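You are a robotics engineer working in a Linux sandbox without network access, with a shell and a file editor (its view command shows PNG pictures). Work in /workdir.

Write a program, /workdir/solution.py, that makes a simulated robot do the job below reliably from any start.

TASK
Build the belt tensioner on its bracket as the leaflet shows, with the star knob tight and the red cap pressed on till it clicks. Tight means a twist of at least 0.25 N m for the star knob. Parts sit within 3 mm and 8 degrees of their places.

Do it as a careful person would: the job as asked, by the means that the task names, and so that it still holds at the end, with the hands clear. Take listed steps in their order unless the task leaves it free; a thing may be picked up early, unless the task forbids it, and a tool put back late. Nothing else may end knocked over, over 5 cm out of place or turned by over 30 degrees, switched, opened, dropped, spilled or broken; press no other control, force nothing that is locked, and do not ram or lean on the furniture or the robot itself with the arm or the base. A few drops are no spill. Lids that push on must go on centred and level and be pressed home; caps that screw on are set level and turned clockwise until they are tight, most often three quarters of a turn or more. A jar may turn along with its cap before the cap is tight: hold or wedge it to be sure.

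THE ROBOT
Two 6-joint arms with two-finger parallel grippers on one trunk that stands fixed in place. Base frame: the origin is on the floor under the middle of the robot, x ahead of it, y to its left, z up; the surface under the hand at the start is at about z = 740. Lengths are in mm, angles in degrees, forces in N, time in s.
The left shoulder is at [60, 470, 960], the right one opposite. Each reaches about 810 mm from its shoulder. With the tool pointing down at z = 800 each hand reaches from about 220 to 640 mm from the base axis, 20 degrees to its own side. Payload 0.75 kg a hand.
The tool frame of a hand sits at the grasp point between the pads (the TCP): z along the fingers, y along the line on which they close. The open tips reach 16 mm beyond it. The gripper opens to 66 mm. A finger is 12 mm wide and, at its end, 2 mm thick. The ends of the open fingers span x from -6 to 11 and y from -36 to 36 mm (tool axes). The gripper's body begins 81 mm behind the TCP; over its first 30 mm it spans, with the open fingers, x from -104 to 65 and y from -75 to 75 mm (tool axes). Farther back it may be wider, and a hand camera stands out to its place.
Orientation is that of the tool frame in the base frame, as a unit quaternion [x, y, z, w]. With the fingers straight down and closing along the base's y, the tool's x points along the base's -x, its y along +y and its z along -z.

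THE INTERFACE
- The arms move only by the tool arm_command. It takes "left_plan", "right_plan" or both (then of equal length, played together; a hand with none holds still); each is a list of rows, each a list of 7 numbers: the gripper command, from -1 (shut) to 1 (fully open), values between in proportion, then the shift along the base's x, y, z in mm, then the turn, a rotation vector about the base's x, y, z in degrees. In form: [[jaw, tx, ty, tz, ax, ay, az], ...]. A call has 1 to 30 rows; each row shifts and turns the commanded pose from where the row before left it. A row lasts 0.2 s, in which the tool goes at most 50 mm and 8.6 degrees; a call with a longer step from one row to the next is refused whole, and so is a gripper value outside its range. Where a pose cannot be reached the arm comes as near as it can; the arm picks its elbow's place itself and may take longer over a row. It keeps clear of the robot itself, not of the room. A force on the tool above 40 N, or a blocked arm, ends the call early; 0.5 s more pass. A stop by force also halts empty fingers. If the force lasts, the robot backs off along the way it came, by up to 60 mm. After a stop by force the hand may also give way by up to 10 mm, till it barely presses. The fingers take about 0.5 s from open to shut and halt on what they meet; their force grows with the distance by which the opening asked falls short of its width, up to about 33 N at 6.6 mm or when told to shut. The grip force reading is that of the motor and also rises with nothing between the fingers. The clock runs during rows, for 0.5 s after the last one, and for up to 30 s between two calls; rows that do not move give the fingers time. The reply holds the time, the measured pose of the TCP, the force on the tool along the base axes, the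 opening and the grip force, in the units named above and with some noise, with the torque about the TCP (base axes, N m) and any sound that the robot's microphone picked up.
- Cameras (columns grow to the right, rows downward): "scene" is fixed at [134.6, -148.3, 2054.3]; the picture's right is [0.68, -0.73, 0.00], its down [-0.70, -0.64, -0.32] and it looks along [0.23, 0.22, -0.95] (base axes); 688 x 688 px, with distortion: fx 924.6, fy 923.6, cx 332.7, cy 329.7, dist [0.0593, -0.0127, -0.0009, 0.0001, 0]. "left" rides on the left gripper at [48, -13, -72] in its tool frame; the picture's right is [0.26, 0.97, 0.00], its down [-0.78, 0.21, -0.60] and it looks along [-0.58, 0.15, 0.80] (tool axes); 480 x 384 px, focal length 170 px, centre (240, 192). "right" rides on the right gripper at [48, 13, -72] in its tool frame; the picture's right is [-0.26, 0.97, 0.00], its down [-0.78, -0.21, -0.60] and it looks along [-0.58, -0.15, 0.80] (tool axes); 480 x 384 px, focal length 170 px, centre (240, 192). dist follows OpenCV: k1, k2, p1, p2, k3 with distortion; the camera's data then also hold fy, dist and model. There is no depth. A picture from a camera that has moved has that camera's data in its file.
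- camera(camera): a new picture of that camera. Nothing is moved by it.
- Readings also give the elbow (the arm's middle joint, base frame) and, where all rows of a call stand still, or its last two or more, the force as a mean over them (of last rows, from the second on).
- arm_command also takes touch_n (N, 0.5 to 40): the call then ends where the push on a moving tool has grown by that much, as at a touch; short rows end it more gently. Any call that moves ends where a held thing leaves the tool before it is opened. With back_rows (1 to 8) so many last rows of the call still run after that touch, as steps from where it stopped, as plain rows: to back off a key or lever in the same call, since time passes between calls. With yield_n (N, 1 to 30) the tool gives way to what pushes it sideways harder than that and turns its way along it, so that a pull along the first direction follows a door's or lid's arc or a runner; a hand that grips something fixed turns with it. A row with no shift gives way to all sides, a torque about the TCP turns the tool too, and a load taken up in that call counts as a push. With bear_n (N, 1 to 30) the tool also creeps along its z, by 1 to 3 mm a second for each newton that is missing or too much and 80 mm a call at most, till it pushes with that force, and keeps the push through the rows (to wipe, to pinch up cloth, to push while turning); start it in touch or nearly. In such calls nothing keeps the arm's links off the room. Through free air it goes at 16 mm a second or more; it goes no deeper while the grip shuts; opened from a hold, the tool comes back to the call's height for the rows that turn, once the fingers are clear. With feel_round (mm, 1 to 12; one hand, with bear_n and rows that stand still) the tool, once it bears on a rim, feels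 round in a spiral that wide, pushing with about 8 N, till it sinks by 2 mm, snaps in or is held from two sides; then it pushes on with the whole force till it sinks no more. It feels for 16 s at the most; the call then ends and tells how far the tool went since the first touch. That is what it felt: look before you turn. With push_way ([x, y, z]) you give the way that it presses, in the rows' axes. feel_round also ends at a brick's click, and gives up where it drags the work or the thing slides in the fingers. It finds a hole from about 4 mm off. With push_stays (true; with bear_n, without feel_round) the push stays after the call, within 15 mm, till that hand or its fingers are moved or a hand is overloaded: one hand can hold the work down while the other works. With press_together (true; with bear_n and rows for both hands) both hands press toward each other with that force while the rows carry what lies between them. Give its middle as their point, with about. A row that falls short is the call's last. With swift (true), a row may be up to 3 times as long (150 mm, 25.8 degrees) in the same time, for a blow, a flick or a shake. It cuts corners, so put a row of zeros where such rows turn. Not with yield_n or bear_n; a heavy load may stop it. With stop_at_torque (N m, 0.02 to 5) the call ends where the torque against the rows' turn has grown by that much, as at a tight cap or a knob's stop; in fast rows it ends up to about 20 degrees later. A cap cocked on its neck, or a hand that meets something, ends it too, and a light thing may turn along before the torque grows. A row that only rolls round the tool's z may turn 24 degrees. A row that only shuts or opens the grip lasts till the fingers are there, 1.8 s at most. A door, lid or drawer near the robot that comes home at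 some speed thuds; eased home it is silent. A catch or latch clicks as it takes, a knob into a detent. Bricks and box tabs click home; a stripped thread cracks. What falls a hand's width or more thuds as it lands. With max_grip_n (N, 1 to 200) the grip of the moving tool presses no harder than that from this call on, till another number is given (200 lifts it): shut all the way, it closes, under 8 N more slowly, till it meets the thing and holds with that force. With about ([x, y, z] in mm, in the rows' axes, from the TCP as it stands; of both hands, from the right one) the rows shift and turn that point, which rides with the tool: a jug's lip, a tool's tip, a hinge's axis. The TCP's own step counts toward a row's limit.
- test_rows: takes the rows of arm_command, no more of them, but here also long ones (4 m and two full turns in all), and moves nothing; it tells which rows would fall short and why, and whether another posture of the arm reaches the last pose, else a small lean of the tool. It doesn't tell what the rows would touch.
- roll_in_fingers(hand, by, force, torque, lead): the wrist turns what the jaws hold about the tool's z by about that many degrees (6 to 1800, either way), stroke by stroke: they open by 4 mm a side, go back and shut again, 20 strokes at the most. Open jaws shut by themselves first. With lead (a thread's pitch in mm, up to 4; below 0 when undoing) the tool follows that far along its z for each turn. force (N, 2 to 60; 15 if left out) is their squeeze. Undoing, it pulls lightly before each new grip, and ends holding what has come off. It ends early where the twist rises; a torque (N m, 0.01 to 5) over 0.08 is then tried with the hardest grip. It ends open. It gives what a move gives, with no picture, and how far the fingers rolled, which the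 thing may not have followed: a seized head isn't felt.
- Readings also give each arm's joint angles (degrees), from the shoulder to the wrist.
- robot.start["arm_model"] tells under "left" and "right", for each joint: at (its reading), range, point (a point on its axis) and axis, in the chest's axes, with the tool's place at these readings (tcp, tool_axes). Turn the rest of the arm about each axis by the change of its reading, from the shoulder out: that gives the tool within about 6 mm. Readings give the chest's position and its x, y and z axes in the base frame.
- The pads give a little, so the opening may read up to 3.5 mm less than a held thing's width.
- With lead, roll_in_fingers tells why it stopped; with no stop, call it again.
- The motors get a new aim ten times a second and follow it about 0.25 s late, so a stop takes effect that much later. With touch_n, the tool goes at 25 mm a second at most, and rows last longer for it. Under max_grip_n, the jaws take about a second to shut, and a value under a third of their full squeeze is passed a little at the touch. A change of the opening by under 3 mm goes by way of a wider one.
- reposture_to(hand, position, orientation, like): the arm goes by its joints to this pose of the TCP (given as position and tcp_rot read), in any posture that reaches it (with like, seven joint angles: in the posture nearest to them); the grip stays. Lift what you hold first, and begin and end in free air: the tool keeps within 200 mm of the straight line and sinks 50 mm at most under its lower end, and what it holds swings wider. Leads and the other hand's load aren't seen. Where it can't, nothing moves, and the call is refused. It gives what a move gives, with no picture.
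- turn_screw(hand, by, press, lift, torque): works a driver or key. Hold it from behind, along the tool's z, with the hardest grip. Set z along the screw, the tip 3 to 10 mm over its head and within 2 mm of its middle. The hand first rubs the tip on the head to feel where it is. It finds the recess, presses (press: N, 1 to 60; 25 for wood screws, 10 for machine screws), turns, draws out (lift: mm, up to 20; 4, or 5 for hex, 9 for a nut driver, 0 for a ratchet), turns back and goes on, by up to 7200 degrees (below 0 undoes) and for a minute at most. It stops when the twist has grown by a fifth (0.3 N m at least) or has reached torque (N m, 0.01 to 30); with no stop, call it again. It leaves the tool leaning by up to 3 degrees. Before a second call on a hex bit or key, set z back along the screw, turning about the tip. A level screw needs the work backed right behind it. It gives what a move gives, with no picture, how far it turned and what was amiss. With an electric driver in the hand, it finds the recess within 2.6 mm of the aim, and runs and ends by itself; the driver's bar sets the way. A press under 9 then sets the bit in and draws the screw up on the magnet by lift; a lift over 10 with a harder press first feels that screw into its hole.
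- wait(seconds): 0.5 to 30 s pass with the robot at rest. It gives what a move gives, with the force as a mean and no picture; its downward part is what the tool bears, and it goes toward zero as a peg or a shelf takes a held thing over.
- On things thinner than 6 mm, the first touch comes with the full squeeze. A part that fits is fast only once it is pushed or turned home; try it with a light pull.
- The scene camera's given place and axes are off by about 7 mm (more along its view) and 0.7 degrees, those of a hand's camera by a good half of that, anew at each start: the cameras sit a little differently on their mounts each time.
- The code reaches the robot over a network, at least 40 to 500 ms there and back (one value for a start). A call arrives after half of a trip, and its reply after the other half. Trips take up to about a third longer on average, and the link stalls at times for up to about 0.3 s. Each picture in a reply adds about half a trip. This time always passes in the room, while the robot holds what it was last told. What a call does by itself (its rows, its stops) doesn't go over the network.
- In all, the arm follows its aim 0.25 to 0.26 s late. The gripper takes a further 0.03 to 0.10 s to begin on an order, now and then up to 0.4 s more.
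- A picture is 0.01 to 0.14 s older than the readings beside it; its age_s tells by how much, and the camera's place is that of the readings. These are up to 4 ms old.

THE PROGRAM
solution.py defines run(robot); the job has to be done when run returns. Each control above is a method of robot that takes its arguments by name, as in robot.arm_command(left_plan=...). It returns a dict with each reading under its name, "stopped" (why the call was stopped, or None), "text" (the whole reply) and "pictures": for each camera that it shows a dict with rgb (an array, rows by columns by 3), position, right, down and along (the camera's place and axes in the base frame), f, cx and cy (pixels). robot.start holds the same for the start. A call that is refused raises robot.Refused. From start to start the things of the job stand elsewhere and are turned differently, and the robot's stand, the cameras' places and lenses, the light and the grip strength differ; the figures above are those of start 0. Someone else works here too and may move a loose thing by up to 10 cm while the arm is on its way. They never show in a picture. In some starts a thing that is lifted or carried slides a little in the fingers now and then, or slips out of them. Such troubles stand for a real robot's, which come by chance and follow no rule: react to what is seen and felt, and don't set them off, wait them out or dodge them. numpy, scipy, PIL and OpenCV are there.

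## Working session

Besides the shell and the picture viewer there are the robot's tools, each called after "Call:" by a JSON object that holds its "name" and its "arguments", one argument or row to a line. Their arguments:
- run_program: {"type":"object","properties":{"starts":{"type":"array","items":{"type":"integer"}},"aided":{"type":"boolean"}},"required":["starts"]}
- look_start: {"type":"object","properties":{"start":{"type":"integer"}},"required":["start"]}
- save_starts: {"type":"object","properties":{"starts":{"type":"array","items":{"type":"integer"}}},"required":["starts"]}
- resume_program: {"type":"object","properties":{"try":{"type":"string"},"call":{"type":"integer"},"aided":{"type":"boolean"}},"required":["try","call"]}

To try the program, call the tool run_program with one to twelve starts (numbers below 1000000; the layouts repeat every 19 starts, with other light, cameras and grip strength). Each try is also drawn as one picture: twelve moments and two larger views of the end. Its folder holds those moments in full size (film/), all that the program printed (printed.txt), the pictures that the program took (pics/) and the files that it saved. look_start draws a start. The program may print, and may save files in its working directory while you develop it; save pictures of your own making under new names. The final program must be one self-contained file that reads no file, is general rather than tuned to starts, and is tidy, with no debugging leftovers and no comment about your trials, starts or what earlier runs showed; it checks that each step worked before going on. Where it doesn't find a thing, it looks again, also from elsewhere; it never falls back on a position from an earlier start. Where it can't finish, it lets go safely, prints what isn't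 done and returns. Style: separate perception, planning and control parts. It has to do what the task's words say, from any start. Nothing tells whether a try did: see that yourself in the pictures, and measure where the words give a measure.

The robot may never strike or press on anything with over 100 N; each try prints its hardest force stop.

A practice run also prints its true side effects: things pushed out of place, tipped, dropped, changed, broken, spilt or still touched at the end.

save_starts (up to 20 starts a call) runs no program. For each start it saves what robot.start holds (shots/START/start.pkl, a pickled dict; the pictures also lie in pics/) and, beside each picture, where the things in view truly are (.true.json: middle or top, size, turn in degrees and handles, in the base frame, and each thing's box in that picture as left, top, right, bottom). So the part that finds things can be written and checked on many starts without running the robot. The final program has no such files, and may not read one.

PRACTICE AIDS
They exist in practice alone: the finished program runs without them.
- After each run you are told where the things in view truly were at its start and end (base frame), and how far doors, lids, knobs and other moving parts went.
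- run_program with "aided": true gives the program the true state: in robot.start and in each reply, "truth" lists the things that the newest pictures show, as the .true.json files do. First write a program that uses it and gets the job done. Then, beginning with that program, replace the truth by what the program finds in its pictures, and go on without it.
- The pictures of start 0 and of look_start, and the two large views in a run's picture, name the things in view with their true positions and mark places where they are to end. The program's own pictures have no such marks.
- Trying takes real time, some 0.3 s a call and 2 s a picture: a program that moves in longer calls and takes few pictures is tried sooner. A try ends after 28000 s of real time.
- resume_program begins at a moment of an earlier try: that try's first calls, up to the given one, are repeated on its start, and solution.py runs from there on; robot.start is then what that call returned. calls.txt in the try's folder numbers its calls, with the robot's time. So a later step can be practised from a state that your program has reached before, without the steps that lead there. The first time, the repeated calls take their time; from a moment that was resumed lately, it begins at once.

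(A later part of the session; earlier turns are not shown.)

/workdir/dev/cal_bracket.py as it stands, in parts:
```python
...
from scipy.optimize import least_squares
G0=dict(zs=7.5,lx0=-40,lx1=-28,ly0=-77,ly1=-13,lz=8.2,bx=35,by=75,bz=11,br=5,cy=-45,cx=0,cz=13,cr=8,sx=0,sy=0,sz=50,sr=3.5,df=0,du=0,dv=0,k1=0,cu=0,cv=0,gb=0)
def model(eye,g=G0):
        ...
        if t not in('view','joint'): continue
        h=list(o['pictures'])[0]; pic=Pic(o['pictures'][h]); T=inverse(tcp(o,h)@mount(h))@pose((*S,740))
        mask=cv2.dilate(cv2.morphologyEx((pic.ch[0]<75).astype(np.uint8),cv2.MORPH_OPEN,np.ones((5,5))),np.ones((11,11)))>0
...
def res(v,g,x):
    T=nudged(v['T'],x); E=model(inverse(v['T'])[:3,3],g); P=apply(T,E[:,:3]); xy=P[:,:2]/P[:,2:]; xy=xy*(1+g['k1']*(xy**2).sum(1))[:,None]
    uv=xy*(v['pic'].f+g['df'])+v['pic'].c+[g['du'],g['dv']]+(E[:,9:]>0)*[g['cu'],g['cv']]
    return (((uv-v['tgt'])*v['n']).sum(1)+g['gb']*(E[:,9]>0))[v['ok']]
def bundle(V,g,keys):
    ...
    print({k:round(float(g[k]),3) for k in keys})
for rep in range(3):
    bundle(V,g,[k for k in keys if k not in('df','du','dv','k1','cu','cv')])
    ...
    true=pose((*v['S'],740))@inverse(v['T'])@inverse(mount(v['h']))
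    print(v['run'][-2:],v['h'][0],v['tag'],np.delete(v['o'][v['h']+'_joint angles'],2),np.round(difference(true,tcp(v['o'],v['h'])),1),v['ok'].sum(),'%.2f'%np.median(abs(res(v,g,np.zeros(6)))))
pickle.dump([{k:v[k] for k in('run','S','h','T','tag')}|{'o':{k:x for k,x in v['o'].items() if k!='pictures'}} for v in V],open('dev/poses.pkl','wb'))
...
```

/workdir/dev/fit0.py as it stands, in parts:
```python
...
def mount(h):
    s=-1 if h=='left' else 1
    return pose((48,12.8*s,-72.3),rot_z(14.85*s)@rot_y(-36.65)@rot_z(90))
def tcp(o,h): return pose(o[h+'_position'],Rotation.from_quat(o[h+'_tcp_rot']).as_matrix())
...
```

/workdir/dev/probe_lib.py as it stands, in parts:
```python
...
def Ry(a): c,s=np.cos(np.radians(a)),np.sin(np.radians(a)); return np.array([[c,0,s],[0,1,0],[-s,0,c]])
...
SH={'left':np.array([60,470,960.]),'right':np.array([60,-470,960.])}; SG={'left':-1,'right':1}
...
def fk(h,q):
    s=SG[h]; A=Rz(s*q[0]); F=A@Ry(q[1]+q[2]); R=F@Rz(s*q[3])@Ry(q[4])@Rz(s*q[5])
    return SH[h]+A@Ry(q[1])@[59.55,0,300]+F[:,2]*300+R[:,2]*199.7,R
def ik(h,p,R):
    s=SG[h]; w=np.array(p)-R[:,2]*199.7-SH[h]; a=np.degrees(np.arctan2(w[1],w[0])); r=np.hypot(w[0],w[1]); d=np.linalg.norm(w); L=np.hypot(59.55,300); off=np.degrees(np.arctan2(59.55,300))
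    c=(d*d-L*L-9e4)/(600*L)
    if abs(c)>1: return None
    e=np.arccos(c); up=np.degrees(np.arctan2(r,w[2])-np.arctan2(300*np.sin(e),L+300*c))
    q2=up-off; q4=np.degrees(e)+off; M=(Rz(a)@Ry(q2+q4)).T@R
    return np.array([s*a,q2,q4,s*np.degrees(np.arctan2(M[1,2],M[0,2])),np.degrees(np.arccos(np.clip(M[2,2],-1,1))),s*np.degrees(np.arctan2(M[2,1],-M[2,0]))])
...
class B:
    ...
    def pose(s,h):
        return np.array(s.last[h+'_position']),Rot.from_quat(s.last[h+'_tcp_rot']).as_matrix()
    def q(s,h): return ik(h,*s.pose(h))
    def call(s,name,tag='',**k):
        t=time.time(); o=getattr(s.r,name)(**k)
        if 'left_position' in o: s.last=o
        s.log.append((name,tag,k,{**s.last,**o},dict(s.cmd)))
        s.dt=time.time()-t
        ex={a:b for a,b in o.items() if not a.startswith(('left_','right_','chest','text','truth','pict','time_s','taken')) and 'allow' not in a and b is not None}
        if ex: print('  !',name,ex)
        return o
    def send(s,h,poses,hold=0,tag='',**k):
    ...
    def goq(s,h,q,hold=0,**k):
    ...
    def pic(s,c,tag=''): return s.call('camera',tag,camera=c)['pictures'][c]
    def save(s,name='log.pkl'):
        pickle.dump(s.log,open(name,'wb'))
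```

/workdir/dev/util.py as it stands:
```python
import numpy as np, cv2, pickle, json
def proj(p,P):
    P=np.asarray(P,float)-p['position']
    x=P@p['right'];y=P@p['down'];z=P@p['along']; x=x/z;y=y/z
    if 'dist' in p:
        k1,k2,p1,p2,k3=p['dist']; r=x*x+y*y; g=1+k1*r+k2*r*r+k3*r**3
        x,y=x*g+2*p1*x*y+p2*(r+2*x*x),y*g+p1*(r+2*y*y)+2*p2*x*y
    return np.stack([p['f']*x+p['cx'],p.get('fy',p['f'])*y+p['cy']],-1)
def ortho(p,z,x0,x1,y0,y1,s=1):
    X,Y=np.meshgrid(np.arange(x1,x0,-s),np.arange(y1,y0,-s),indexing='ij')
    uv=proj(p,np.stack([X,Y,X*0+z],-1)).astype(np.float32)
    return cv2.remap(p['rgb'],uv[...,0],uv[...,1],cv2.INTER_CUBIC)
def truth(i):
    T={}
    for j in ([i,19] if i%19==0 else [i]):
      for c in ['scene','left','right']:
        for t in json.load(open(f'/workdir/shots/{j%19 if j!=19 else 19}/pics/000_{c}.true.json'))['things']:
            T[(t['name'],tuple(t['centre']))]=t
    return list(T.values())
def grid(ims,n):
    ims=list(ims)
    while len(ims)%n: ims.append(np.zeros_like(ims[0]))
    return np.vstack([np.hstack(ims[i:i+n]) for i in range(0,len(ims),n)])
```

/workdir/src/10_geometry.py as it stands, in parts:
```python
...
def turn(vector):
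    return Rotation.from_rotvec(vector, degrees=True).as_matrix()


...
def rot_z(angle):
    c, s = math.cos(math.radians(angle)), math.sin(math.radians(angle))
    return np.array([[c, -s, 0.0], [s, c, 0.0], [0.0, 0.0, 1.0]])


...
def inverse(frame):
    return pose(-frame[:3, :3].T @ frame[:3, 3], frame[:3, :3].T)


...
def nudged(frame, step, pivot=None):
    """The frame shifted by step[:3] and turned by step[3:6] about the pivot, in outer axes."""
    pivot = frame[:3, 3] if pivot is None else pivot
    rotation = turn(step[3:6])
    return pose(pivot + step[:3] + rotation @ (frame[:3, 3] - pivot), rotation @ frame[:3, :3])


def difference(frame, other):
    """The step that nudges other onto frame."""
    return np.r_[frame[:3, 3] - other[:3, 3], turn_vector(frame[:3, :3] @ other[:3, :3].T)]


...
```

View /workdir/view/a.png

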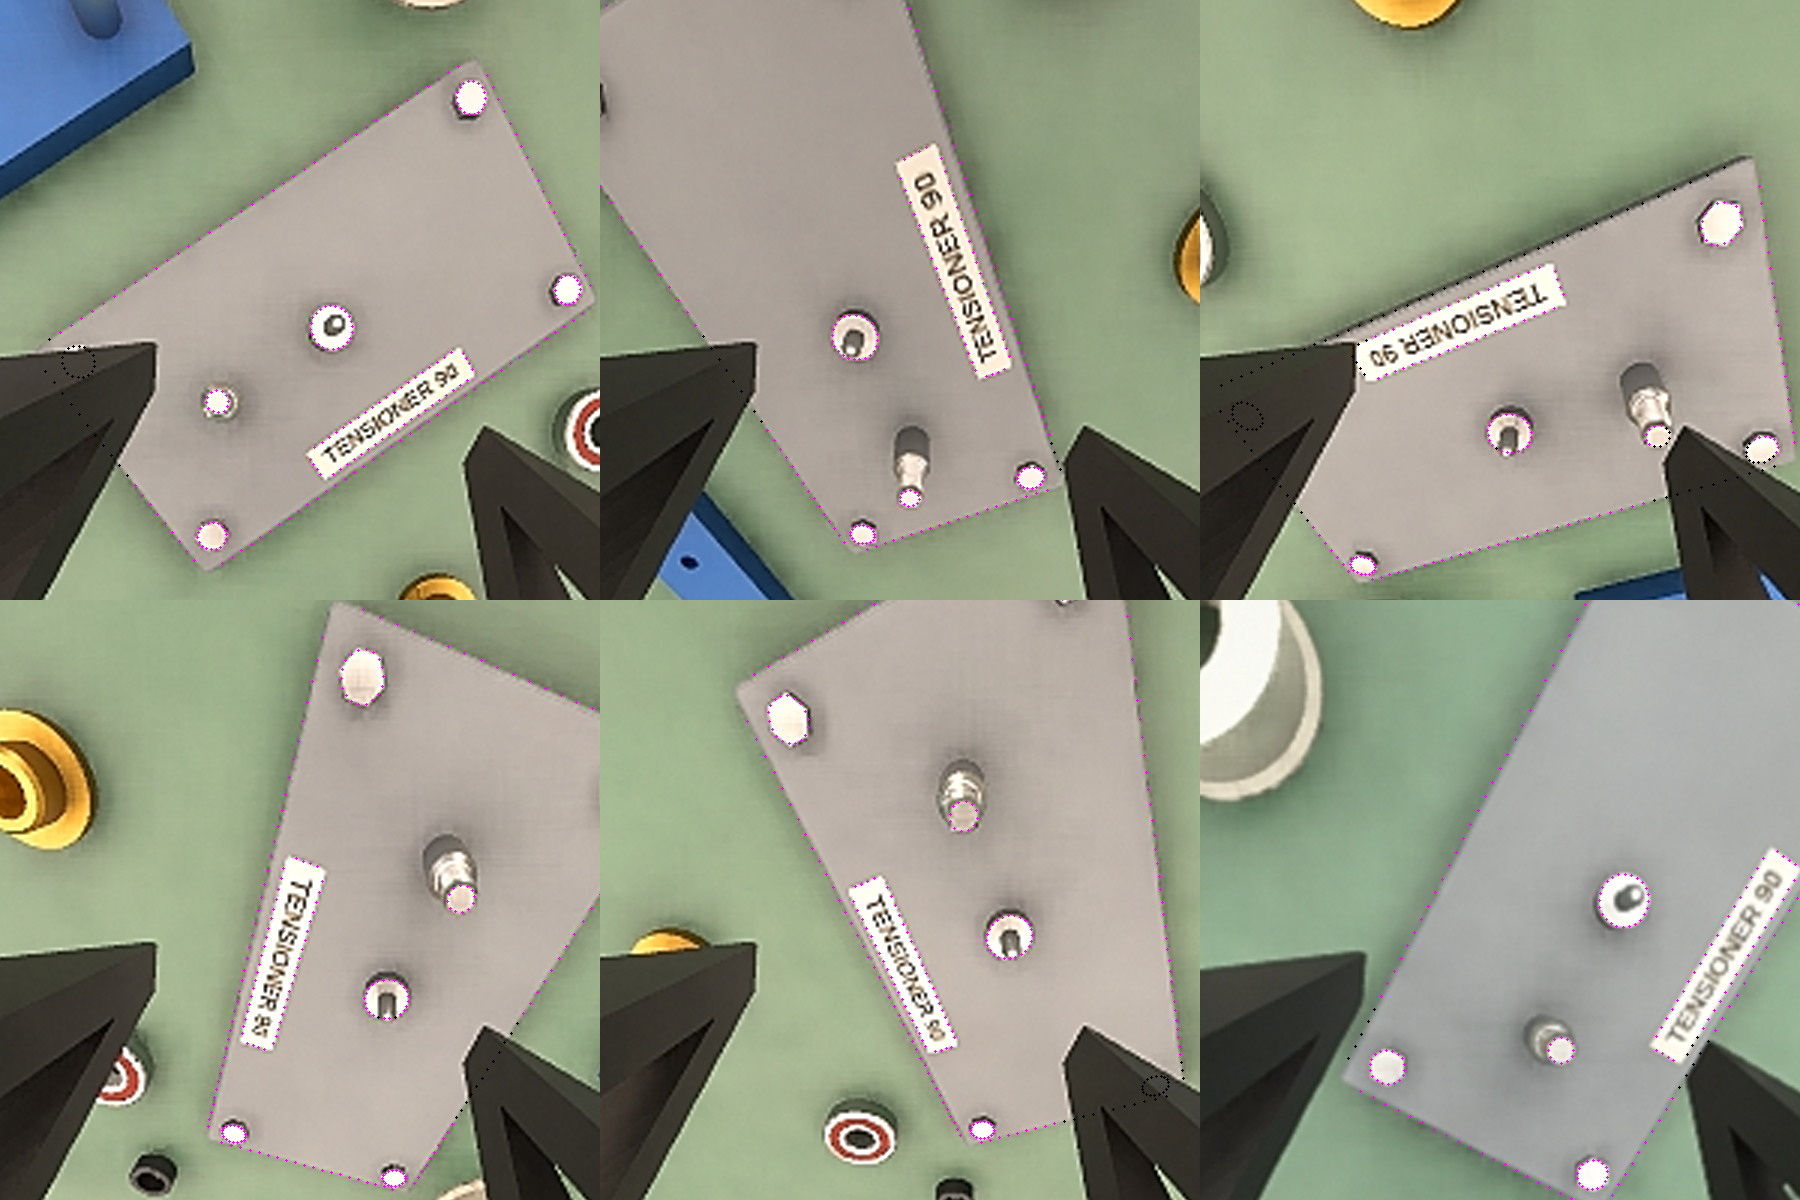

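```bash
cd /workdir; cat > dev/cal_kin.py <<'EOF'
src=open('/workdir/dev/cal_bracket.py').read()
src=src.replace("bx=35,by=75,bz=11,br=5,cy=-45,cx=0,cz=13,cr=8,sx=0,sy=0,sz=50,sr=3.5","bx=34.08,by=74.11,bz=10.92,br=4.76,cy=-42.1,cx=0,cz=13.48,cr=6.8,sx=0,sy=0,sz=41.8,sr=2.9").replace("zs=7.5,lx0=-40,lx1=-28,ly0=-77,ly1=-13","zs=6.58,lx0=-40.74,lx1=-29.36,ly0=-77.27,ly1=-12.82")
exec(src[:src.index('for rep in range(3)')])
from probe_lib import fk,ik
V=[v for v in V if np.median(abs(res(v,g,np.zeros(6))))<.2]
for key in sorted({(v['run'],v['h']) for v in V}):
    W=[v for v in V if (v['run'],v['h'])==key]; gg=dict(g); h=key[1]
    bundle(W,gg,['df','du','dv'])
    for srcname in('tcp','cam','joints'):
        Q=[]
        for v in W:
            o=v['o']; P=o['pictures'][h]
            T=tcp(o,h) if srcname=='tcp' else pose(P['position'],Rotation.from_matrix(np.array([P['right'],P['down'],P['along']]).T).as_matrix())@inverse(mount(h))
            Q.append(np.delete(o[h+'_joint angles'],2) if srcname=='joints' else ik(h,T[:3,3],T[:3,:3]))
        def f(x,raw=False):
            r=[]
            for v,q in zip(W,Q):
                s=np.sin(np.radians([q[1]+11,q[1]+q[2],q[1]+q[2]+q[4]]))
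                qq=q+x[:6]+np.array([0,x[16]*(.55*s[0]+.35*s[1]+.1*s[2]),x[17]*(.8*s[1]+.2*s[2]),0,x[18]*s[2],0])
                Tm=pose(*fk(h,qq))
                true=pose(np.r_[v['S'],740]+x[6:9],rot_z(x[9]))@inverse(v['T'])@inverse(nudged(mount(h),x[10:16]))
                r.append(difference(true,Tm))
            if raw: return np.array(r)
            return np.r_[(np.array(r)/[.2,.2,.2,.1,.1,.1]).ravel(),x/np.r_[[2]*6,20,20,3,.3,[2]*3,[.3]*3,2,2,2]]
        s=least_squares(f,np.zeros(19))
        print(key,srcname,np.round(s.x,2).tolist(),'rms',np.round(f(s.x,True).std(0),2))
        if srcname=='tcp' and key[0][-1]=='0': print(np.round(f(s.x,True),1).T)
EOF
python3 -c "
import numpy as np; np.set_printoptions(linewidth=200,suppress=True); exec(open('dev/cal_kin.py').read())"
```

```text
{'df': -0.908, 'du': -0.472, 'dv': -0.493}
('004_start0', 'left') tcp [-0.85, -0.51, 2.16, 3.07, -0.59, -0.08, 15.02, -2.92, -2.52, -0.03, 2.63, 1.18, 0.1, -0.12, 0.06, -0.03, 0.28, -1.93, 0.25] rms [0.29 0.28 0.27 0.09 0.14 0.1 ]
[[ 0.2  0.2  0.1 -0.3  0.5  0.2  0.4 -0.3 -0.2  0.1 -0.1  0.3  0.3 -0.2  0.1 -0.1  0.1 -0.6 -0.1 -0.   0.6 -0.3 -0.  -0.4  0.2 -0.5 -0.2]
 [-0.4 -0.4 -0.3  0.   0.6  0.2  0.6 -0.1 -0.2 -0.1  0.   0.2 -0.1 -0.1  0.   0.2 -0.1 -0.2  0.3  0.3 -0.4 -0.3 -0.2 -0.2  0.3  0.3  0.1]
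 [ 0.  -0.6 -0.1 -0.1 -0.3 -0.2  0.2 -0.4 -0.2  0.4 -0.  -0.1  0.3 -0.2  0.2  0.4  0.   0.3  0.1  0.   0.8 -0.2  0.2  0.   0.  -0.3 -0.2]
 [ 0.1 -0.1  0.  -0.1  0.1  0.2  0.1 -0.   0.1 -0.2 -0.2  0.  -0.   0.  -0.1  0.  -0.1 -0.  -0.1 -0.1 -0.1 -0.1  0.1 -0.  -0.1  0.  -0. ]
 [ 0.1 -0.1 -0.2 -0.  -0.2  0.2  0.2 -0.1 -0.1  0.2 -0.  -0.2  0.1 -0.1  0.  -0.1  0.   0.2 -0.1  0.1 -0.2 -0.  -0.  -0.   0.1  0.3 -0. ]
 [ 0.2 -0.1 -0.  -0.  -0.1 -0.  -0.1 -0.1 -0.   0.1 -0.  -0.2  0.2  0.   0.1 -0.1  0.  -0.1  0.1  0.   0.   0.1 -0.1  0.   0.2 -0.   0. ]]
('004_start0', 'left') cam [-1.0, 0.2, 0.02, 3.14, -0.49, -0.23, 15.73, -1.87, -1.41, -0.04, 2.27, 1.22, -2.09, -0.15, 0.04, -0.03, -0.12, 0.29, 0.34] rms [0.11 0.18 0.17 0.05 0.09 0.04]
('004_start0', 'left') joints [-0.87, -0.74, 2.69, 3.07, -0.69, -0.07, 14.63, -2.42, -3.12, -0.03, 2.65, 1.07, 0.93, -0.13, 0.03, -0.03, 0.37, -2.28, 0.27] rms [0.32 0.38 0.41 0.1  0.15 0.09]
{'df': 0.82, 'du': -0.519, 'dv': 0.299}
('004_start9', 'left') tcp [0.78, -0.15, 4.13, -4.14, 2.37, 3.28, -11.52, 4.61, -3.98, 0.03, -2.71, -2.44, 4.93, -0.26, 0.94, -0.01, 0.93, -5.83, -0.81] rms [0.97 0.71 0.6  0.1  0.16 0.14]
('004_start9', 'left') cam [0.75, -0.32, 0.7, -3.18, 0.89, 2.56, -11.07, -0.45, 4.24, 0.04, 1.35, -1.67, 2.38, 0.17, -0.03, -0.03, 0.34, -0.72, 0.09] rms [0.17 0.13 0.15 0.04 0.05 0.02]
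('004_start9', 'left') joints [0.57, -0.31, 4.23, -4.34, 2.49, 3.24, -8.5, 4.84, -3.74, 0.02, -2.61, -2.26, 6.86, -0.54, 0.74, -0.02, 1.24, -6.58, -0.65] rms [0.94 0.74 0.78 0.12 0.17 0.12]
{'df': 1.614, 'du': -0.176, 'dv': 0.187}
('004_start9', 'right') tcp [0.44, 0.21, 2.82, -0.53, -0.78, -4.38, -8.21, 0.84, -4.75, -0.03, 1.99, 0.67, 1.58, -0.55, 0.2, -0.1, 0.43, -4.29, 0.92] rms [0.25 0.33 0.23 0.09 0.12 0.05]
('004_start9', 'right') cam [0.15, -0.47, 0.65, -0.97, -1.14, -4.3, -8.03, -4.07, 0.46, -0.01, 1.64, -0.04, -0.09, -0.09, 0.12, -0.09, 0.2, -0.61, 1.12] rms [0.1  0.14 0.15 0.03 0.07 0.02]
('004_start9', 'right') joints [0.39, 0.6, 3.77, -0.56, -1.19, -4.37, -6.95, 0.02, -7.51, -0.02, 1.82, 1.48, 0.99, -0.49, 0.17, -0.12, 0.44, -5.5, 1.11] rms [0.4  0.46 0.39 0.11 0.14 0.07]
```

```bash
cd /workdir; cat dev/probe_lib.py > solution.py; cat >> solution.py <<'EOF'
def run(robot):
    b=B(robot)
    for h in SH: b.cmd[h]=(b.cmd[h][0],Ry(180))
    try: work(b,robot)
    finally: b.save()
    print(' '*3000)
def work(b,robot):
    PARK=[-10,-10,100,0,90,0]
    b.goq('right',PARK); b.goq('left',PARK[:5]+[155]); h='left'
    q=np.array([35,42,62,7,48,155.])
    b.goq(h,q)
    for i in range(4): b.pic(h,'creep'); b.call('wait','creep',seconds=[.5,1,3,6][i])
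    b.pic(h,'creep')
    sc=np.array([.12,.25,.35,.3,.4,.25])
    for k in list(range(1,8))+list(range(6,-8,-1))+list(range(-6,5)):
        b.send(h,[fk(h,q+sc*k)]); b.pic(h,'tri')
    rng=np.random.default_rng(0)
    for i in range(5):
        t=q+rng.normal(size=6)*2
        b.goq(h,t); b.pic(h,'pre')
        A=np.array([.7,1.3,1.8,1.2,2,1])
        b.send(h,[fk(h,t+A*(1-k/14)*(-1)**k) for k in range(15)]); b.pic(h,'dither')
    b.goq(h,PARK[:5]+[155])
EOF
```

```text
(no output)
```

Call:
{"name": "run_program", "arguments": {
  "starts": [9,2],
  "aided": true
}}

```text
start 9: the program crashed; ended at 76 s after 79 calls; force stops 0; side effects: none; picture: runs/007_start9/film.png
truly, at the start (base frame, mm): flanged bush middle [578.0, 124.0, 750.0], turned 70.0 degrees; tensioner arm middle [429.0, 374.0, 771.0], turned 167.0 degrees; clamp washer middle [413.0, 237.0, 744.0], turned -55.0 degrees; axle spacer middle [350.0, -123.0, 745.0], turned 71.0 degrees; sealed bearing middle [538.0, -192.0, 745.0], turned 30.0 degrees; flanged idler middle [639.0, -41.0, 755.0], turned 32.0 degrees; sealed bearing middle [585.0, -249.0, 745.0], turned 1.0 degrees; star knob middle [434.0, 120.0, 752.0], turned 70.0 degrees; retaining cap middle [434.0, -257.0, 747.0], turned -6.0 degrees
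truly, at the end (base frame, mm): flanged bush middle [578.0, 124.0, 750.0], turned 70.0 degrees; tensioner arm middle [429.0, 374.0, 771.0], turned 167.0 degrees; clamp washer middle [413.0, 237.0, 744.0], turned -55.0 degrees; axle spacer middle [350.0, -123.0, 745.0], turned 71.0 degrees; sealed bearing middle [538.0, -192.0, 745.0], turned 30.0 degrees; flanged idler middle [639.0, -41.0, 755.0], turned 32.0 degrees; sealed bearing middle [585.0, -249.0, 745.0], turned 1.0 degrees; star knob middle [434.0, 120.0, 752.0], turned 70.0 degrees; retaining cap middle [434.0, -257.0, 747.0], turned -6.0 degrees; leaflet middle [825.0, -59.0, 873.0], turned -86.0 degrees
right q [-10. -10. 100.   0.  90.   0.] dq [-0.    0.47 -1.25  0.03  1.7  -0.24] dp [-0.7  0.2  4. ] F [7.0, -0.7, 2.8] [0.03, 0.1, 0.0] t 2.7 dt 1.9
left q [-10. -10. 100.   0.  90. 155.] dq [ 0.1   1.4  -1.78 -0.23  1.87 -0.42] dp [2.2 0.7 1.8] F [6.5, 1.8, 2.8] [0.01, 0.18, -0.01] t 7.5 dt 2.4
left q [ 35.  42.  62.   7.  48. 155.] dq [ 0.34 -0.56  0.36 -0.87  1.86  0.51] dp [-6.8  2.3  0.5] F [-7.2, 5.1, 1.3] [0.13, 0.19, -0.02] t 11.1 dt 3.5
left q [ 35.3  41.7  63.3   7.2  46.9 155.7] dq [ 0.03  1.24 -0.22 -0.27  1.67  0.06] dp [ -4.9   3.3 -14.8] F [0.6, -1.2, -2.0] [0.1, 0.21, 0.0] t 75.1 dt 0.8
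Traceback (most recent call last):
  File "solution.py", line 62, in run
    try: work(b,robot)
         ~~~~^^^^^^^^^
  File "solution.py", line 80, in work
    b.send(h,[fk(h,t+A*(1-k/14)*(-1)**k) for k in range(15)]); b.pic(h,'dither')
    ~~~~~~^^^^^^^^^^^^^^^^^^^^^^^^^^^^^^^^^^^^^^^^^^^^^^^^^^^
  File "solution.py", line 43, in send
    o=s.call('arm_command',tag,**{h+'_plan':[list(map(float,r)) for r in rows[:30]]},**k); rows=rows[30:]
  File "solution.py", line 29, in call
    t=time.time(); o=getattr(s.r,name)(**k)
                     ~~~~~~~~~~~~~~~~~^^^^^
Refused: row 2 steps farther than a row can; nothing moved

start 2: the program crashed; ended at 69 s after 79 calls; force stops 0; side effects: none; picture: runs/007_start2/film.png
truly, at the start (base frame, mm): flanged bush middle [552.0, 210.0, 750.0], turned 112.0 degrees; tensioner arm middle [314.0, 172.0, 771.0], turned -37.0 degrees; clamp washer middle [371.0, 42.0, 744.0], turned -58.0 degrees; axle spacer middle [676.0, -377.0, 745.0], turned -65.0 degrees; sealed bearing middle [706.0, 253.0, 745.0], turned -31.0 degrees; flanged idler middle [588.0, -218.0, 755.0], turned 9.0 degrees; sealed bearing middle [588.0, -290.0, 745.0], turned 142.0 degrees; star knob middle [508.0, 511.0, 752.0], turned 52.0 degrees; retaining cap middle [481.0, 70.0, 747.0], turned 145.0 degrees
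truly, at the end (base frame, mm): flanged bush middle [552.0, 210.0, 750.0], turned 112.0 degrees; tensioner arm middle [314.0, 172.0, 771.0], turned -37.0 degrees; clamp washer middle [371.0, 42.0, 744.0], turned -58.0 degrees; axle spacer middle [676.0, -377.0, 745.0], turned -65.0 degrees; sealed bearing middle [706.0, 253.0, 745.0], turned -31.0 degrees; flanged idler middle [588.0, -218.0, 755.0], turned 9.0 degrees; sealed bearing middle [588.0, -290.0, 745.0], turned 142.0 degrees; star knob middle [508.0, 511.0, 752.0], turned 52.0 degrees; retaining cap middle [481.0, 70.0, 747.0], turned 145.0 degrees; leaflet middle [852.0, 67.0, 873.0], turned -91.0 degrees
right q [-10. -10. 100.   0.  90.   0.] dq [ 0.02  1.33 -1.27  0.26  0.89  0.  ] dp [ 3.9  0.3 -0.5] F [6.2, -0.6, 2.3] [0.03, -0.18, 0.02] t 3.1 dt 2.1
left q [-10. -10. 100.   0.  90. 155.] dq [ 0.68  1.26 -1.58 -0.23  1.45  0.16] dp [ 3.2 -2.3  1.5] F [5.8, 1.4, 1.1] [0.09, -0.15, -0.02] t 7.8 dt 2.3
left q [ 35.  42.  62.   7.  48. 155.] dq [ 0.25  0.6  -0.7  -0.54  1.99  0.43] dp [-4.3  0.7 -5.2] F [-8.2, 5.2, 0.6] [0.13, 0.12, 0.02] t 11.3 dt 2.6
left q [ 35.3  41.7  63.3   7.2  46.9 155.7] dq [ 0.3   1.19 -0.36 -0.64  1.6   0.63] dp [ -5.4   1.2 -13.3] F [0.0, 0.2, -1.8] [0.0, 0.2, 0.0] t 68.7 dt 0.6
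Traceback (most recent call last):
  File "solution.py", line 62, in run
    try: work(b,robot)
         ~~~~^^^^^^^^^
  File "solution.py", line 80, in work
    b.send(h,[fk(h,t+A*(1-k/14)*(-1)**k) for k in range(15)]); b.pic(h,'dither')
    ~~~~~~^^^^^^^^^^^^^^^^^^^^^^^^^^^^^^^^^^^^^^^^^^^^^^^^^^^
  File "solution.py", line 43, in send
    o=s.call('arm_command',tag,**{h+'_plan':[list(map(float,r)) for r in rows[:30]]},**k); rows=rows[30:]
  File "solution.py", line 29, in call
    t=time.time(); o=getattr(s.r,name)(**k)
                     ~~~~~~~~~~~~~~~~~^^^^^
Refused: row 2 steps farther than a row can; nothing moved
```

```bash
cd /workdir; python3 -c "import matplotlib; print(matplotlib.__version__)"; cat > dev/an1.py <<'EOF'
import sys; sys.path.insert(0,'/workdir/dev')
from fit0 import *
from probe_lib import fk,ik
np.set_printoptions(linewidth=200,suppress=True,precision=2,floatmode='fixed',sign=' ')
for run in sys.argv[1:]:
  for n,t,k,o,c in pickle.load(open(f'runs/{run}/log.pkl','rb')):
    if n!='camera': continue
    h='left';P=o['pictures'][h]; T=pose(P['position'],Rotation.from_matrix(np.array([P['right'],P['down'],P['along']]).T).as_matrix())@inverse(mount(h))
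    q=ik(h,T[:3,3],T[:3,:3]); qc=ik(h,*c[h]); q0=np.array([35,42,62,7,48,155.])
    print(t[:3],'%5.1f'%o['time_s'],'%5.2f'%(qc-q0)[1],'q',q-q0,'lag',q-qc,'tcp-cam',np.round(difference(tcp(o,h),T)[:3],1).tolist(), (T[:3,3]-c[h][0]) if t in('pre','dither') else '')
EOF
python3 dev/an1.py 007_start9; python3 dev/an1.py 007_start2 | awk 'NR<6 || NR%3==0 || NR>37'
```

```text
cre  11.1  0.00 q [ 0.22 -0.24 -0.40 -0.84  1.93  0.59] lag [ 0.22 -0.24 -0.40 -0.84  1.93  0.59] tcp-cam [-3.0, 0.5, -1.5] 
cre  12.9  0.00 q [ 0.21 -0.23 -0.41 -0.83  1.91  0.59] lag [ 0.21 -0.23 -0.41 -0.83  1.91  0.59] tcp-cam [-0.8, 1.2, -0.6] 
cre  15.1  0.00 q [ 0.20 -0.20 -0.41 -0.82  1.87  0.59] lag [ 0.20 -0.20 -0.41 -0.82  1.87  0.59] tcp-cam [-0.8, 1.3, -0.6] 
cre  19.4  0.00 q [ 0.19 -0.13 -0.48 -0.83  1.85  0.60] lag [ 0.19 -0.13 -0.48 -0.83  1.85  0.60] tcp-cam [-0.9, 1.3, -0.6] 
cre  26.6  0.00 q [ 0.17 -0.06 -0.51 -0.81  1.80  0.59] lag [ 0.17 -0.06 -0.51 -0.81  1.80  0.59] tcp-cam [-0.8, 1.4, -0.8] 
tri  28.1  0.25 q [ 0.18  0.38 -0.51 -0.37  2.27  0.55] lag [ 0.06  0.13 -0.86 -0.67  1.87  0.30] tcp-cam [-0.6, 1.3, -0.6] 
tri  29.5  0.50 q [ 0.18  0.56 -0.46 -0.07  2.35  0.54] lag [-0.06  0.06 -1.16 -0.67  1.55  0.04] tcp-cam [-0.9, 1.3, -0.7] 
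tri  31.0  0.75 q [ 0.41  0.71  0.52  0.07  2.44  1.36] lag [ 0.05 -0.04 -0.53 -0.83  1.24  0.61] tcp-cam [-0.6, 1.5, -0.3] 
tri  32.5  1.00 q [ 0.42  1.18  0.55  0.47  3.14  1.48] lag [-0.06  0.18 -0.85 -0.73  1.54  0.48] tcp-cam [-0.8, 1.5, -0.7] 
tri  33.9  1.25 q [ 0.67  1.38  0.81  0.56  3.57  1.84] lag [ 0.07  0.13 -0.94 -0.94  1.57  0.59] tcp-cam [0.4, 0.9, 0.4] 
tri  35.4  1.50 q [ 0.81  1.62  1.11  0.90  3.85  1.86] lag [ 0.09  0.12 -0.99 -0.90  1.45  0.36] tcp-cam [-0.1, 0.9, 0.5] 
tri  36.9  1.75 q [ 0.89  1.85  1.11  1.20  4.28  2.42] lag [ 0.05  0.10 -1.34 -0.90  1.48  0.67] tcp-cam [-0.8, 1.4, -0.7] 
tri  38.3  1.50 q [ 0.88  2.04  0.73  1.10  4.68  2.17] lag [ 0.16  0.54 -1.37 -0.70  2.28  0.67] tcp-cam [-1.1, 1.4, -0.5] 
tri  39.8  1.25 q [ 0.89  2.03  0.70  0.37  3.99  2.20] lag [ 0.29  0.78 -1.05 -1.13  1.99  0.95] tcp-cam [-0.6, 1.1, -1.0] 
tri  41.3  1.00 q [ 0.88  2.03  0.73  0.26  3.67  2.17] lag [ 0.40  1.03 -0.67 -0.94  2.07  1.17] tcp-cam [-0.5, 1.3, -0.7] 
tri  42.7  0.75 q [ 0.69  2.03  0.61  0.13  2.97  1.38] lag [ 0.33  1.28 -0.44 -0.77  1.77  0.63] tcp-cam [-0.9, 1.4, -0.9] 
tri  44.2  0.50 q [ 0.68  2.00  0.13 -0.29  2.77  1.36] lag [ 0.44  1.50 -0.57 -0.89  1.97  0.86] tcp-cam [-0.7, 1.3, -1.0] 
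tri  45.7  0.25 q [ 0.54  1.99 -0.53 -0.69  2.57  1.32] lag [ 0.42  1.74 -0.88 -0.99  2.17  1.07] tcp-cam [-1.1, 1.4, -0.6] 
tri  47.2  0.00 q [ 0.38  1.85 -0.64 -0.87  1.89  0.87] lag [ 0.38  1.85 -0.64 -0.87  1.89  0.87] tcp-cam [-0.8, 2.1, -1.8] 
tri  48.7 -0.25 q [ 0.23  1.78 -1.10 -1.31  1.67  0.62] lag [ 0.35  2.03 -0.75 -1.01  2.07  0.87] tcp-cam [-1.2, 0.9, -0.9] 
tri  50.1 -0.50 q [ 0.08  1.61 -1.72 -1.31  1.26  0.44] lag [ 0.32  2.11 -1.02 -0.71  2.06  0.94] tcp-cam [-0.9, 1.4, -1.0] 
tri  51.6 -0.75 q [-0.02  1.25 -1.81 -1.57  0.95 -0.18] lag [ 0.34  2.00 -0.76 -0.67  2.15  0.57] tcp-cam [-0.9, 1.3, -1.4] 
tri  53.0 -1.00 q [-0.21  1.19 -2.36 -2.05  0.77 -0.25] lag [ 0.27  2.19 -0.96 -0.85  2.37  0.75] tcp-cam [-1.0, 1.3, -0.9] 
tri  54.5 -1.25 q [-0.31  0.74 -2.50 -2.43 -0.01 -0.48] lag [ 0.29  1.99 -0.75 -0.93  1.99  0.77] tcp-cam [-0.9, 1.1, -1.1] 
tri  56.0 -1.50 q [-0.36  0.63 -2.88 -2.86 -0.26 -0.52] lag [ 0.36  2.13 -0.78 -1.06  2.14  0.98] tcp-cam [-1.3, 1.6, -1.7] 
tri  57.4 -1.75 q [-0.56  0.34 -3.10 -3.26 -0.68 -0.83] lag [ 0.28  2.09 -0.65 -1.16  2.12  0.92] tcp-cam [-1.0, 1.0, -1.1] 
tri  58.9 -1.50 q [-0.55  0.28 -3.10 -2.82 -0.62 -0.83] lag [ 0.17  1.78 -1.00 -1.02  1.78  0.67] tcp-cam [-0.2, 1.0, -0.8] 
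tri  60.5 -1.25 q [-0.55  0.32 -2.63 -2.25 -0.52 -0.84] lag [ 0.05  1.57 -0.88 -0.75  1.48  0.41] tcp-cam [-0.2, 0.8, 0.3] 
tri  61.9 -1.00 q [-0.44  0.26 -2.39 -2.33 -0.10 -0.58] lag [ 0.04  1.26 -0.99 -1.13  1.50  0.42] tcp-cam [-0.6, 0.9, -0.7] 
tri  63.4 -0.75 q [-0.41  0.30 -2.25 -1.55  0.43 -0.53] lag [-0.05  1.05 -1.20 -0.65  1.63  0.22] tcp-cam [-0.8, 1.3, -0.8] 
tri  64.8 -0.50 q [-0.33  0.22 -1.18 -1.41  0.45 -0.53] lag [-0.09  0.72 -0.48 -0.81  1.25 -0.03] tcp-cam [-0.4, 1.1, -0.4] 
tri  66.3 -0.25 q [-0.00  0.32 -0.89 -1.43  0.73  0.45] lag [ 0.12  0.57 -0.54 -1.13  1.13  0.70] tcp-cam [-0.6, 1.6, -0.4] 
tri  67.8  0.00 q [ 0.04  0.30 -0.79 -1.16  1.34  0.50] lag [ 0.04  0.30 -0.79 -1.16  1.34  0.50] tcp-cam [-0.5, 1.9, -0.4] 
tri  69.2  0.25 q [ 0.05  0.30 -0.56 -0.56  1.85  0.49] lag [-0.07  0.05 -0.91 -0.86  1.45  0.24] tcp-cam [-0.8, 1.5, -0.7] 
tri  70.7  0.50 q [ 0.14  0.54 -0.06 -0.11  2.01  0.45] lag [-0.10  0.04 -0.76 -0.71  1.21 -0.05] tcp-cam [-0.3, 1.4, -0.4] 
tri  72.1  0.75 q [ 0.27  0.77  0.33  0.05  2.28  1.04] lag [-0.09  0.02 -0.72 -0.85  1.08  0.29] tcp-cam [-0.9, 1.3, -0.6] 
tri  73.6  1.00 q [ 0.49  1.28  0.54  0.24  2.93  1.42] lag [ 0.01  0.28 -0.86 -0.96  1.33  0.42] tcp-cam [-0.1, 1.7, 0.3] 
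pre  75.1 -0.26 q [ 0.38  1.23  0.37 -0.35  0.71  1.18] lag [ 0.13  1.49 -0.91 -0.56  1.78  0.45] tcp-cam [-1.7, 1.7, -1.6] [ -3.14   1.63 -13.20]
cre  11.3  0.00 q [ 0.05  0.76 -1.01 -0.35  2.02  0.09] lag [ 0.05  0.76 -1.01 -0.35  2.02  0.09] tcp-cam [-1.9, -0.8, -0.3] 
cre  12.9  0.00 q [ 0.04  0.80 -1.10 -0.34  2.01  0.10] lag [ 0.04  0.80 -1.10 -0.34  2.01  0.10] tcp-cam [-1.1, -0.5, -0.5] 
cre  15.0  0.00 q [ 0.04  0.83 -1.16 -0.34  1.98  0.10] lag [ 0.04  0.83 -1.16 -0.34  1.98  0.10] tcp-cam [-1.0, -0.4, -0.5] 
cre  19.1  0.00 q [ 0.06  0.88 -1.26 -0.33  1.92  0.13] lag [ 0.06  0.88 -1.26 -0.33  1.92  0.13] tcp-cam [-0.8, -0.1, -0.7] 
cre  26.1  0.00 q [ 0.04  0.98 -1.39 -0.31  1.88  0.13] lag [ 0.04  0.98 -1.39 -0.31  1.88  0.13] tcp-cam [-0.8, -0.1, -0.6] 
tri  27.4  0.25 q [ 0.03  0.91 -1.21 -0.30  1.95  0.11] lag [-0.09  0.66 -1.56 -0.60  1.55 -0.14] tcp-cam [-0.6, -0.4, -0.6] 
tri  31.3  1.00 q [ 0.34  1.27  0.24  0.57  3.03  1.02] lag [-0.14  0.27 -1.16 -0.63  1.43  0.02] tcp-cam [0.0, -0.6, 0.0] 
tri  35.2  1.75 q [ 0.79  2.01  1.42  1.45  4.35  2.07] lag [-0.05  0.26 -1.03 -0.65  1.55  0.32] tcp-cam [-0.3, -0.4, 0.3] 
tri  39.0  1.00 q [ 0.72  2.07  0.72  0.83  3.62  1.42] lag [ 0.24  1.07 -0.68 -0.37  2.02  0.42] tcp-cam [-1.1, -0.3, -0.6] 
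tri  42.9  0.25 q [ 0.34  2.01 -0.55 -0.18  2.48  0.60] lag [ 0.22  1.76 -0.90 -0.48  2.08  0.35] tcp-cam [-1.2, 0.0, -1.5] 
tri  46.8 -0.50 q [-0.02  1.80 -1.83 -1.08  1.19  0.24] lag [ 0.22  2.30 -1.13 -0.48  1.99  0.74] tcp-cam [-1.2, -0.2, -0.7] 
tri  50.6 -1.25 q [-0.47  1.13 -2.81 -1.85  0.03 -0.81] lag [ 0.13  2.38 -1.06 -0.35  2.03  0.44] tcp-cam [-1.6, -0.5, -1.3] 
tri  54.5 -1.50 q [-0.55  0.53 -3.68 -2.78 -0.82 -0.80] lag [ 0.17  2.03 -1.58 -0.98  1.58  0.70] tcp-cam [-0.7, -0.3, -0.9] 
tri  58.3 -0.75 q [-0.40  0.41 -2.19 -1.33  0.06 -0.61] lag [-0.04  1.16 -1.14 -0.43  1.26  0.14] tcp-cam [0.0, -0.0, -0.2] 
tri  62.2  0.00 q [-0.15  0.35 -0.99 -0.41  1.32 -0.28] lag [-0.15  0.35 -0.99 -0.41  1.32 -0.28] tcp-cam [-0.7, -0.4, -0.6] 
tri  66.2  0.75 q [ 0.25  0.94 -0.00  0.46  2.65  0.61] lag [-0.11  0.19 -1.05 -0.44  1.45 -0.14] tcp-cam [-0.4, -0.5, -0.2] 
pre  68.7 -0.26 q [ 0.48  1.00  0.63 -0.39  0.66  1.23] lag [ 0.23  1.27 -0.65 -0.60  1.73  0.50] tcp-cam [-1.1, -0.1, -0.9] [ -4.31   1.24 -12.40]Traceback (most recent call last):
  File "<string>", line 1, in <module>
    import matplotlib; print(matplotlib.__version__)
    ^^^^^^^^^^^^^^^^^
ModuleNotFoundError: No module named 'matplotlib'
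```

```bash
cd /workdir; cat > dev/an2.py <<'EOF'
import sys; sys.path.insert(0,'/workdir/dev')
from fit0 import *
from probe_lib import fk,ik
from scipy.optimize import least_squares
np.set_printoptions(linewidth=200,suppress=True,precision=2,floatmode='fixed',sign=' ')
def jac(h,q):
    T=pose(*fk(h,q)); return np.array([difference(pose(*fk(h,q+e*.01)),T)/.01*np.r_[[.0573]*3,1,1,1] for e in np.eye(6)]).T
for run,h in (('007_start9','left'),('007_start2','left'),('006_start1','left'),('006_start1','right'),('004_start0','left'),('004_start9','left'),('004_start9','right')):
    D=[]
    for n,t,k,o,c in pickle.load(open(f'runs/{run}/log.pkl','rb')):
        if n!='arm_command' or h+'_plan' not in k or len(k[h+'_plan'])==30: continue
        q=np.delete(o[h+'_joint angles'],2); D.append((q,c[h],jac(h,q).T@np.r_[o[h+'_force'],o[h+'_moment']]))
    def f(x,raw=0):
        r=[];L=[]
        for q,c,tau in D:
            lag=q-ik(h,c[0]+x[:3],c[1]@turn(x[3:6])); s=np.sin(np.radians([q[1]+11,q[1]+q[2],q[1]+q[2]+q[4]]))
            sag=np.array([0,x[12]*(.55*s[0]+.35*s[1]+.1*s[2]),x[13]*(.8*s[1]+.2*s[2]),0,x[14]*s[2],0])
            r.append(lag-sag-tau*x[6:12]); L.append(lag)
        return (np.array(r),np.array(L)) if raw else np.r_[np.ravel(r),x*.01]
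    s=least_squares(f,np.zeros(15)); r,L=f(s.x,1)
    print(run,h,'off',s.x[:6],'deg/Nm',s.x[6:12],'sag',s.x[12:]); print('    rms',r.std(0),'lag lo',np.percentile(L,8,0),'hi',np.percentile(L,92,0))
    print('    tau lo',np.percentile([d[2] for d in D],8,0),'hi',np.percentile([d[2] for d in D],92,0))
EOF
python3 dev/an2.py; python3 -c "
import sys; sys.path.insert(0,'dev')
from util import *
def ray(i,u,v):
    p=pickle.load(open(f'shots/{i}/start.pkl','rb'))['pictures']['scene']
    x=cv2.undistortPoints(np.float32([[[u,v]]]),np.array([[p['f'],0,p['cx']],[0,p['fy'],p['cy']],[0,0,1]]),p['dist'])[0,0]
    return p['position'],p['right']*x[0]+p['down']*x[1]+p['along']
for i,u,v in [(0,200,485),(1,150,397),(2,200,552),(3,400,463),(4,200,460),(5,445,560),(6,400,522),(7,450,502)]:
    o,d=ray(i,u,v); print(i,[np.round(o+d*(z-o[2])/d[2]) for z in (740,790,833)])
"

```

```text
007_start9 left off [-0.48  1.37 11.53  0.40 -0.06  0.34] deg/Nm [ 0.00  0.57 -0.02 -0.21  0.25  5.64] sag [ 1.83  0.35  0.08]
    rms [ 0.19  0.39  0.30  0.18  0.32  0.25] lag lo [-0.22  0.73 -0.15 -0.21 -0.46 -0.48] hi [ 0.27  2.73  0.69  0.22  0.52  0.44]
    tau lo [-0.55 -1.23 -1.80 -0.16 -1.23 -0.06] hi [ 0.40  1.85  1.75  0.09  1.16  0.04]
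007_start2 left off [ 3.61 -2.68 14.11  0.60  0.74  0.29] deg/Nm [ 0.01  0.45  0.10  0.33  0.28  3.42] sag [ 1.60  1.35  0.58]
    rms [ 0.14  0.37  0.23  0.19  0.29  0.26] lag lo [-0.19  0.53  0.73 -0.28 -0.25 -0.44] hi [ 0.21  2.44  1.50  0.24  0.62  0.45]
    tau lo [-0.48 -1.52 -1.70 -0.15 -1.37 -0.07] hi [ 0.45  1.92  1.82  0.09  0.89  0.06]
006_start1 left off [ 1.76 -0.04  7.61  0.09 -0.03  0.05] deg/Nm [ 0.07  0.55  0.33 -1.01 -0.05  0.88] sag [ 0.96  1.02 -0.35]
    rms [ 0.11  0.57  0.23  0.33  0.35  0.37] lag lo [-0.13 -0.12 -0.02 -0.51 -0.64 -0.55] hi [ 0.20  1.80  1.51  0.54  0.33  0.51]
    tau lo [-0.42 -1.33 -1.86 -0.08 -1.35 -0.07] hi [ 0.39  1.59  2.03  0.06  1.13  0.07]
006_start1 right off [ 2.04  1.14 10.01 -0.33 -0.31 -0.16] deg/Nm [ 0.15  0.38  0.33  0.13 -0.06  0.07] sag [ 0.73  0.81  0.65]
    rms [ 0.18  0.62  0.21  0.30  0.42  0.29] lag lo [-0.18 -0.12  0.01 -0.50 -0.37 -0.42] hi [ 0.30  1.63  1.42  0.34  0.82  0.41]
    tau lo [-0.24 -1.09 -1.80 -0.10 -1.34 -0.04] hi [ 0.45  1.43  2.22  0.12  1.39  0.05]
004_start0 left off [ 0.08  1.10  7.83  0.88 -0.41 -0.16] deg/Nm [ 0.06  0.39  0.19  1.02 -0.04 -0.10] sag [ 1.65  0.31  0.44]
    rms [ 0.14  0.57  0.36  0.34  0.36  0.39] lag lo [-0.07  0.31 -0.29 -0.63 -0.48 -0.49] hi [ 0.35  2.20  0.93  0.30  0.55  0.57]
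    tau lo [-0.53 -0.61 -1.65 -0.11 -1.18 -0.06] hi [ 0.45  1.33  1.93  0.11  1.12  0.05]
004_start9 left off [-0.63 -0.42  7.89  1.08 -0.20 -0.03] deg/Nm [ 0.19  0.07  0.09  0.27  0.01 -1.75] sag [ 2.03 -0.10  2.03]
    rms [ 0.15  0.57  0.43  0.18  0.36  0.32] lag lo [-0.18  0.72 -0.74 -0.29  0.29 -0.39] hi [-0.03  2.67  0.50  0.19  1.21  0.37]
    tau lo [-0.52 -0.63 -2.22 -0.20 -1.80 -0.04] hi [ 0.23  1.37  2.21  0.13  1.74  0.01]
004_start9 right off [ 0.89 -0.24  7.69 -0.80 -0.63 -0.06] deg/Nm [-0.02 -0.21  0.10  0.22  0.09  0.23] sag [ 1.21  0.99 -0.45]
    rms [ 0.13  0.54  0.61  0.24  0.33  0.29] lag lo [-0.16 -0.10  0.15 -0.46 -0.65 -0.36] hi [ 0.21  1.98  1.69  0.23  0.24  0.35]
    tau lo [-0.44 -1.04 -2.13 -0.16 -1.63 -0.05] hi [ 0.57  1.04  2.67  0.13  2.05  0.06]
0 [array([160., 132., 740.]), array([159., 121., 790.]), array([159., 112., 833.])]
1 [array([156., 207., 740.]), array([165., 196., 790.]), array([172., 186., 833.])]
2 [array([180.,  16., 740.]), array([182.,   8., 790.]), array([184.,   0., 833.])]
3 [array([161.,   2., 740.]), array([168.,   5., 790.]), array([173.,   7., 833.])]
4 [array([108.,  47., 740.]), array([110.,  33., 790.]), array([112.,  22., 833.])]
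5 [array([198., 306., 740.]), array([191., 337., 790.]), array([184., 363., 833.])]
6 [array([140., -51., 740.]), array([141., -46., 790.]), array([142., -41., 833.])]
7 [array([ 189., -111.,  740.]), array([189., -99., 790.]), array([189., -90., 833.])]
```

```bash
cd /workdir; cat dev/probe_lib.py > solution.py; cat >> solution.py <<'EOF'
def run(robot):
    b=B(robot)
    for h in SH: b.cmd[h]=(b.cmd[h][0]+[0,0,10],Ry(180))
    try: work(b,robot)
    finally: b.save()
    print(' '*3000)
def work(b,robot):
    PARK=[-10,-10,100,0,90,0]
    b.goq('right',PARK); b.goq('left',PARK[:5]+[155]); h='left'
    q=np.array([35,40,62,7,48,155.])
    b.goq(h,q); b.send(h,[],2); b.pic(h,'ini')
    for k in range(12):
        q=q+[.04,0,0,.12,.1,0]; b.send(h,[fk(h,q)]); b.pic(h,'tiny')
    for k in range(8):
        d=np.array([.5,.0,.6,1,1,1])*(1 if k<4 else -1); d[1]=-.6 if k<4 else .9
        b.send(h,[fk(h,q+d*t/8) for t in range(1,9)]); q=q+d; b.pic(h,'slow')
    rng=np.random.default_rng(0)
    for A,tag in ((np.array([.5,1.5,.7,.8,.9,.8]),'dit'),(np.array([.5,-1.5,.7,.8,.9,.8]),'di2')):
      for i in range(7):
        t=q+rng.normal(size=6)*[.2,.3,.3,.3,.3,.3]
        b.send(h,[fk(h,t+A*(1-k/16)*(-1)**k) for k in range(17)],swift=True); b.pic(h,tag)
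    A=np.array([.8,2.5,1,1.2,1.5,1.2])
    for i in range(7):
        t=q+rng.normal(size=6)*[.2,.3,.3,.3,.3,.3]
        b.send(h,[fk(h,t-A*k) for k in (.5,1,1,.8,.6,.4,.25,.15,.07,0)]); b.pic(h,'run')
    b.goq(h,PARK[:5]+[155])
EOF
cat > dev/an1.py <<'EOF'
import sys; sys.path.insert(0,'/workdir/dev')
from fit0 import *
from probe_lib import fk,ik
F=lambda v,p=2:' '.join('%.*f'%(p,x) for x in v)
for run in sys.argv[1:]:
  q0=0
  for n,t,k,o,c in pickle.load(open(f'runs/{run}/log.pkl','rb')):
    if n!='camera': continue
    h='left';P=o['pictures'][h]; T=pose(P['position'],Rotation.from_matrix(np.array([P['right'],P['down'],P['along']]).T).as_matrix())@inverse(mount(h))
    q=ik(h,T[:3,3],T[:3,:3]); qc=ik(h,*c[h])
    print(t,'dq '+F(q-q0) if t=='tiny' else 'lag '+F(q-qc),'|',F(T[:3,3]-c[h][0],1)); q0=q
EOF
```

```text
(no output)
```

Call:
{"name": "run_program", "arguments": {
  "starts": [9],
  "aided": true
}}

```text
start 9: the program ran to its end; ended at 145 s after 88 calls; force stops 0; side effects: none; picture: runs/008_start9/film.png
truly, at the start (base frame, mm): flanged bush middle [578.0, 124.0, 750.0], turned 70.0 degrees; tensioner arm middle [429.0, 374.0, 771.0], turned 167.0 degrees; clamp washer middle [413.0, 237.0, 744.0], turned -55.0 degrees; axle spacer middle [350.0, -123.0, 745.0], turned 71.0 degrees; sealed bearing middle [538.0, -192.0, 745.0], turned 30.0 degrees; flanged idler middle [639.0, -41.0, 755.0], turned 32.0 degrees; sealed bearing middle [585.0, -249.0, 745.0], turned 1.0 degrees; star knob middle [434.0, 120.0, 752.0], turned 70.0 degrees; retaining cap middle [434.0, -257.0, 747.0], turned -6.0 degrees
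truly, at the end (base frame, mm): flanged bush middle [578.0, 124.0, 750.0], turned 70.0 degrees; tensioner arm middle [429.0, 374.0, 771.0], turned 167.0 degrees; clamp washer middle [413.0, 237.0, 744.0], turned -55.0 degrees; axle spacer middle [350.0, -123.0, 745.0], turned 71.0 degrees; sealed bearing middle [538.0, -192.0, 745.0], turned 30.0 degrees; flanged idler middle [639.0, -41.0, 755.0], turned 32.0 degrees; sealed bearing middle [585.0, -249.0, 745.0], turned 1.0 degrees; star knob middle [434.0, 120.0, 752.0], turned 70.0 degrees; retaining cap middle [434.0, -257.0, 747.0], turned -6.0 degrees
```

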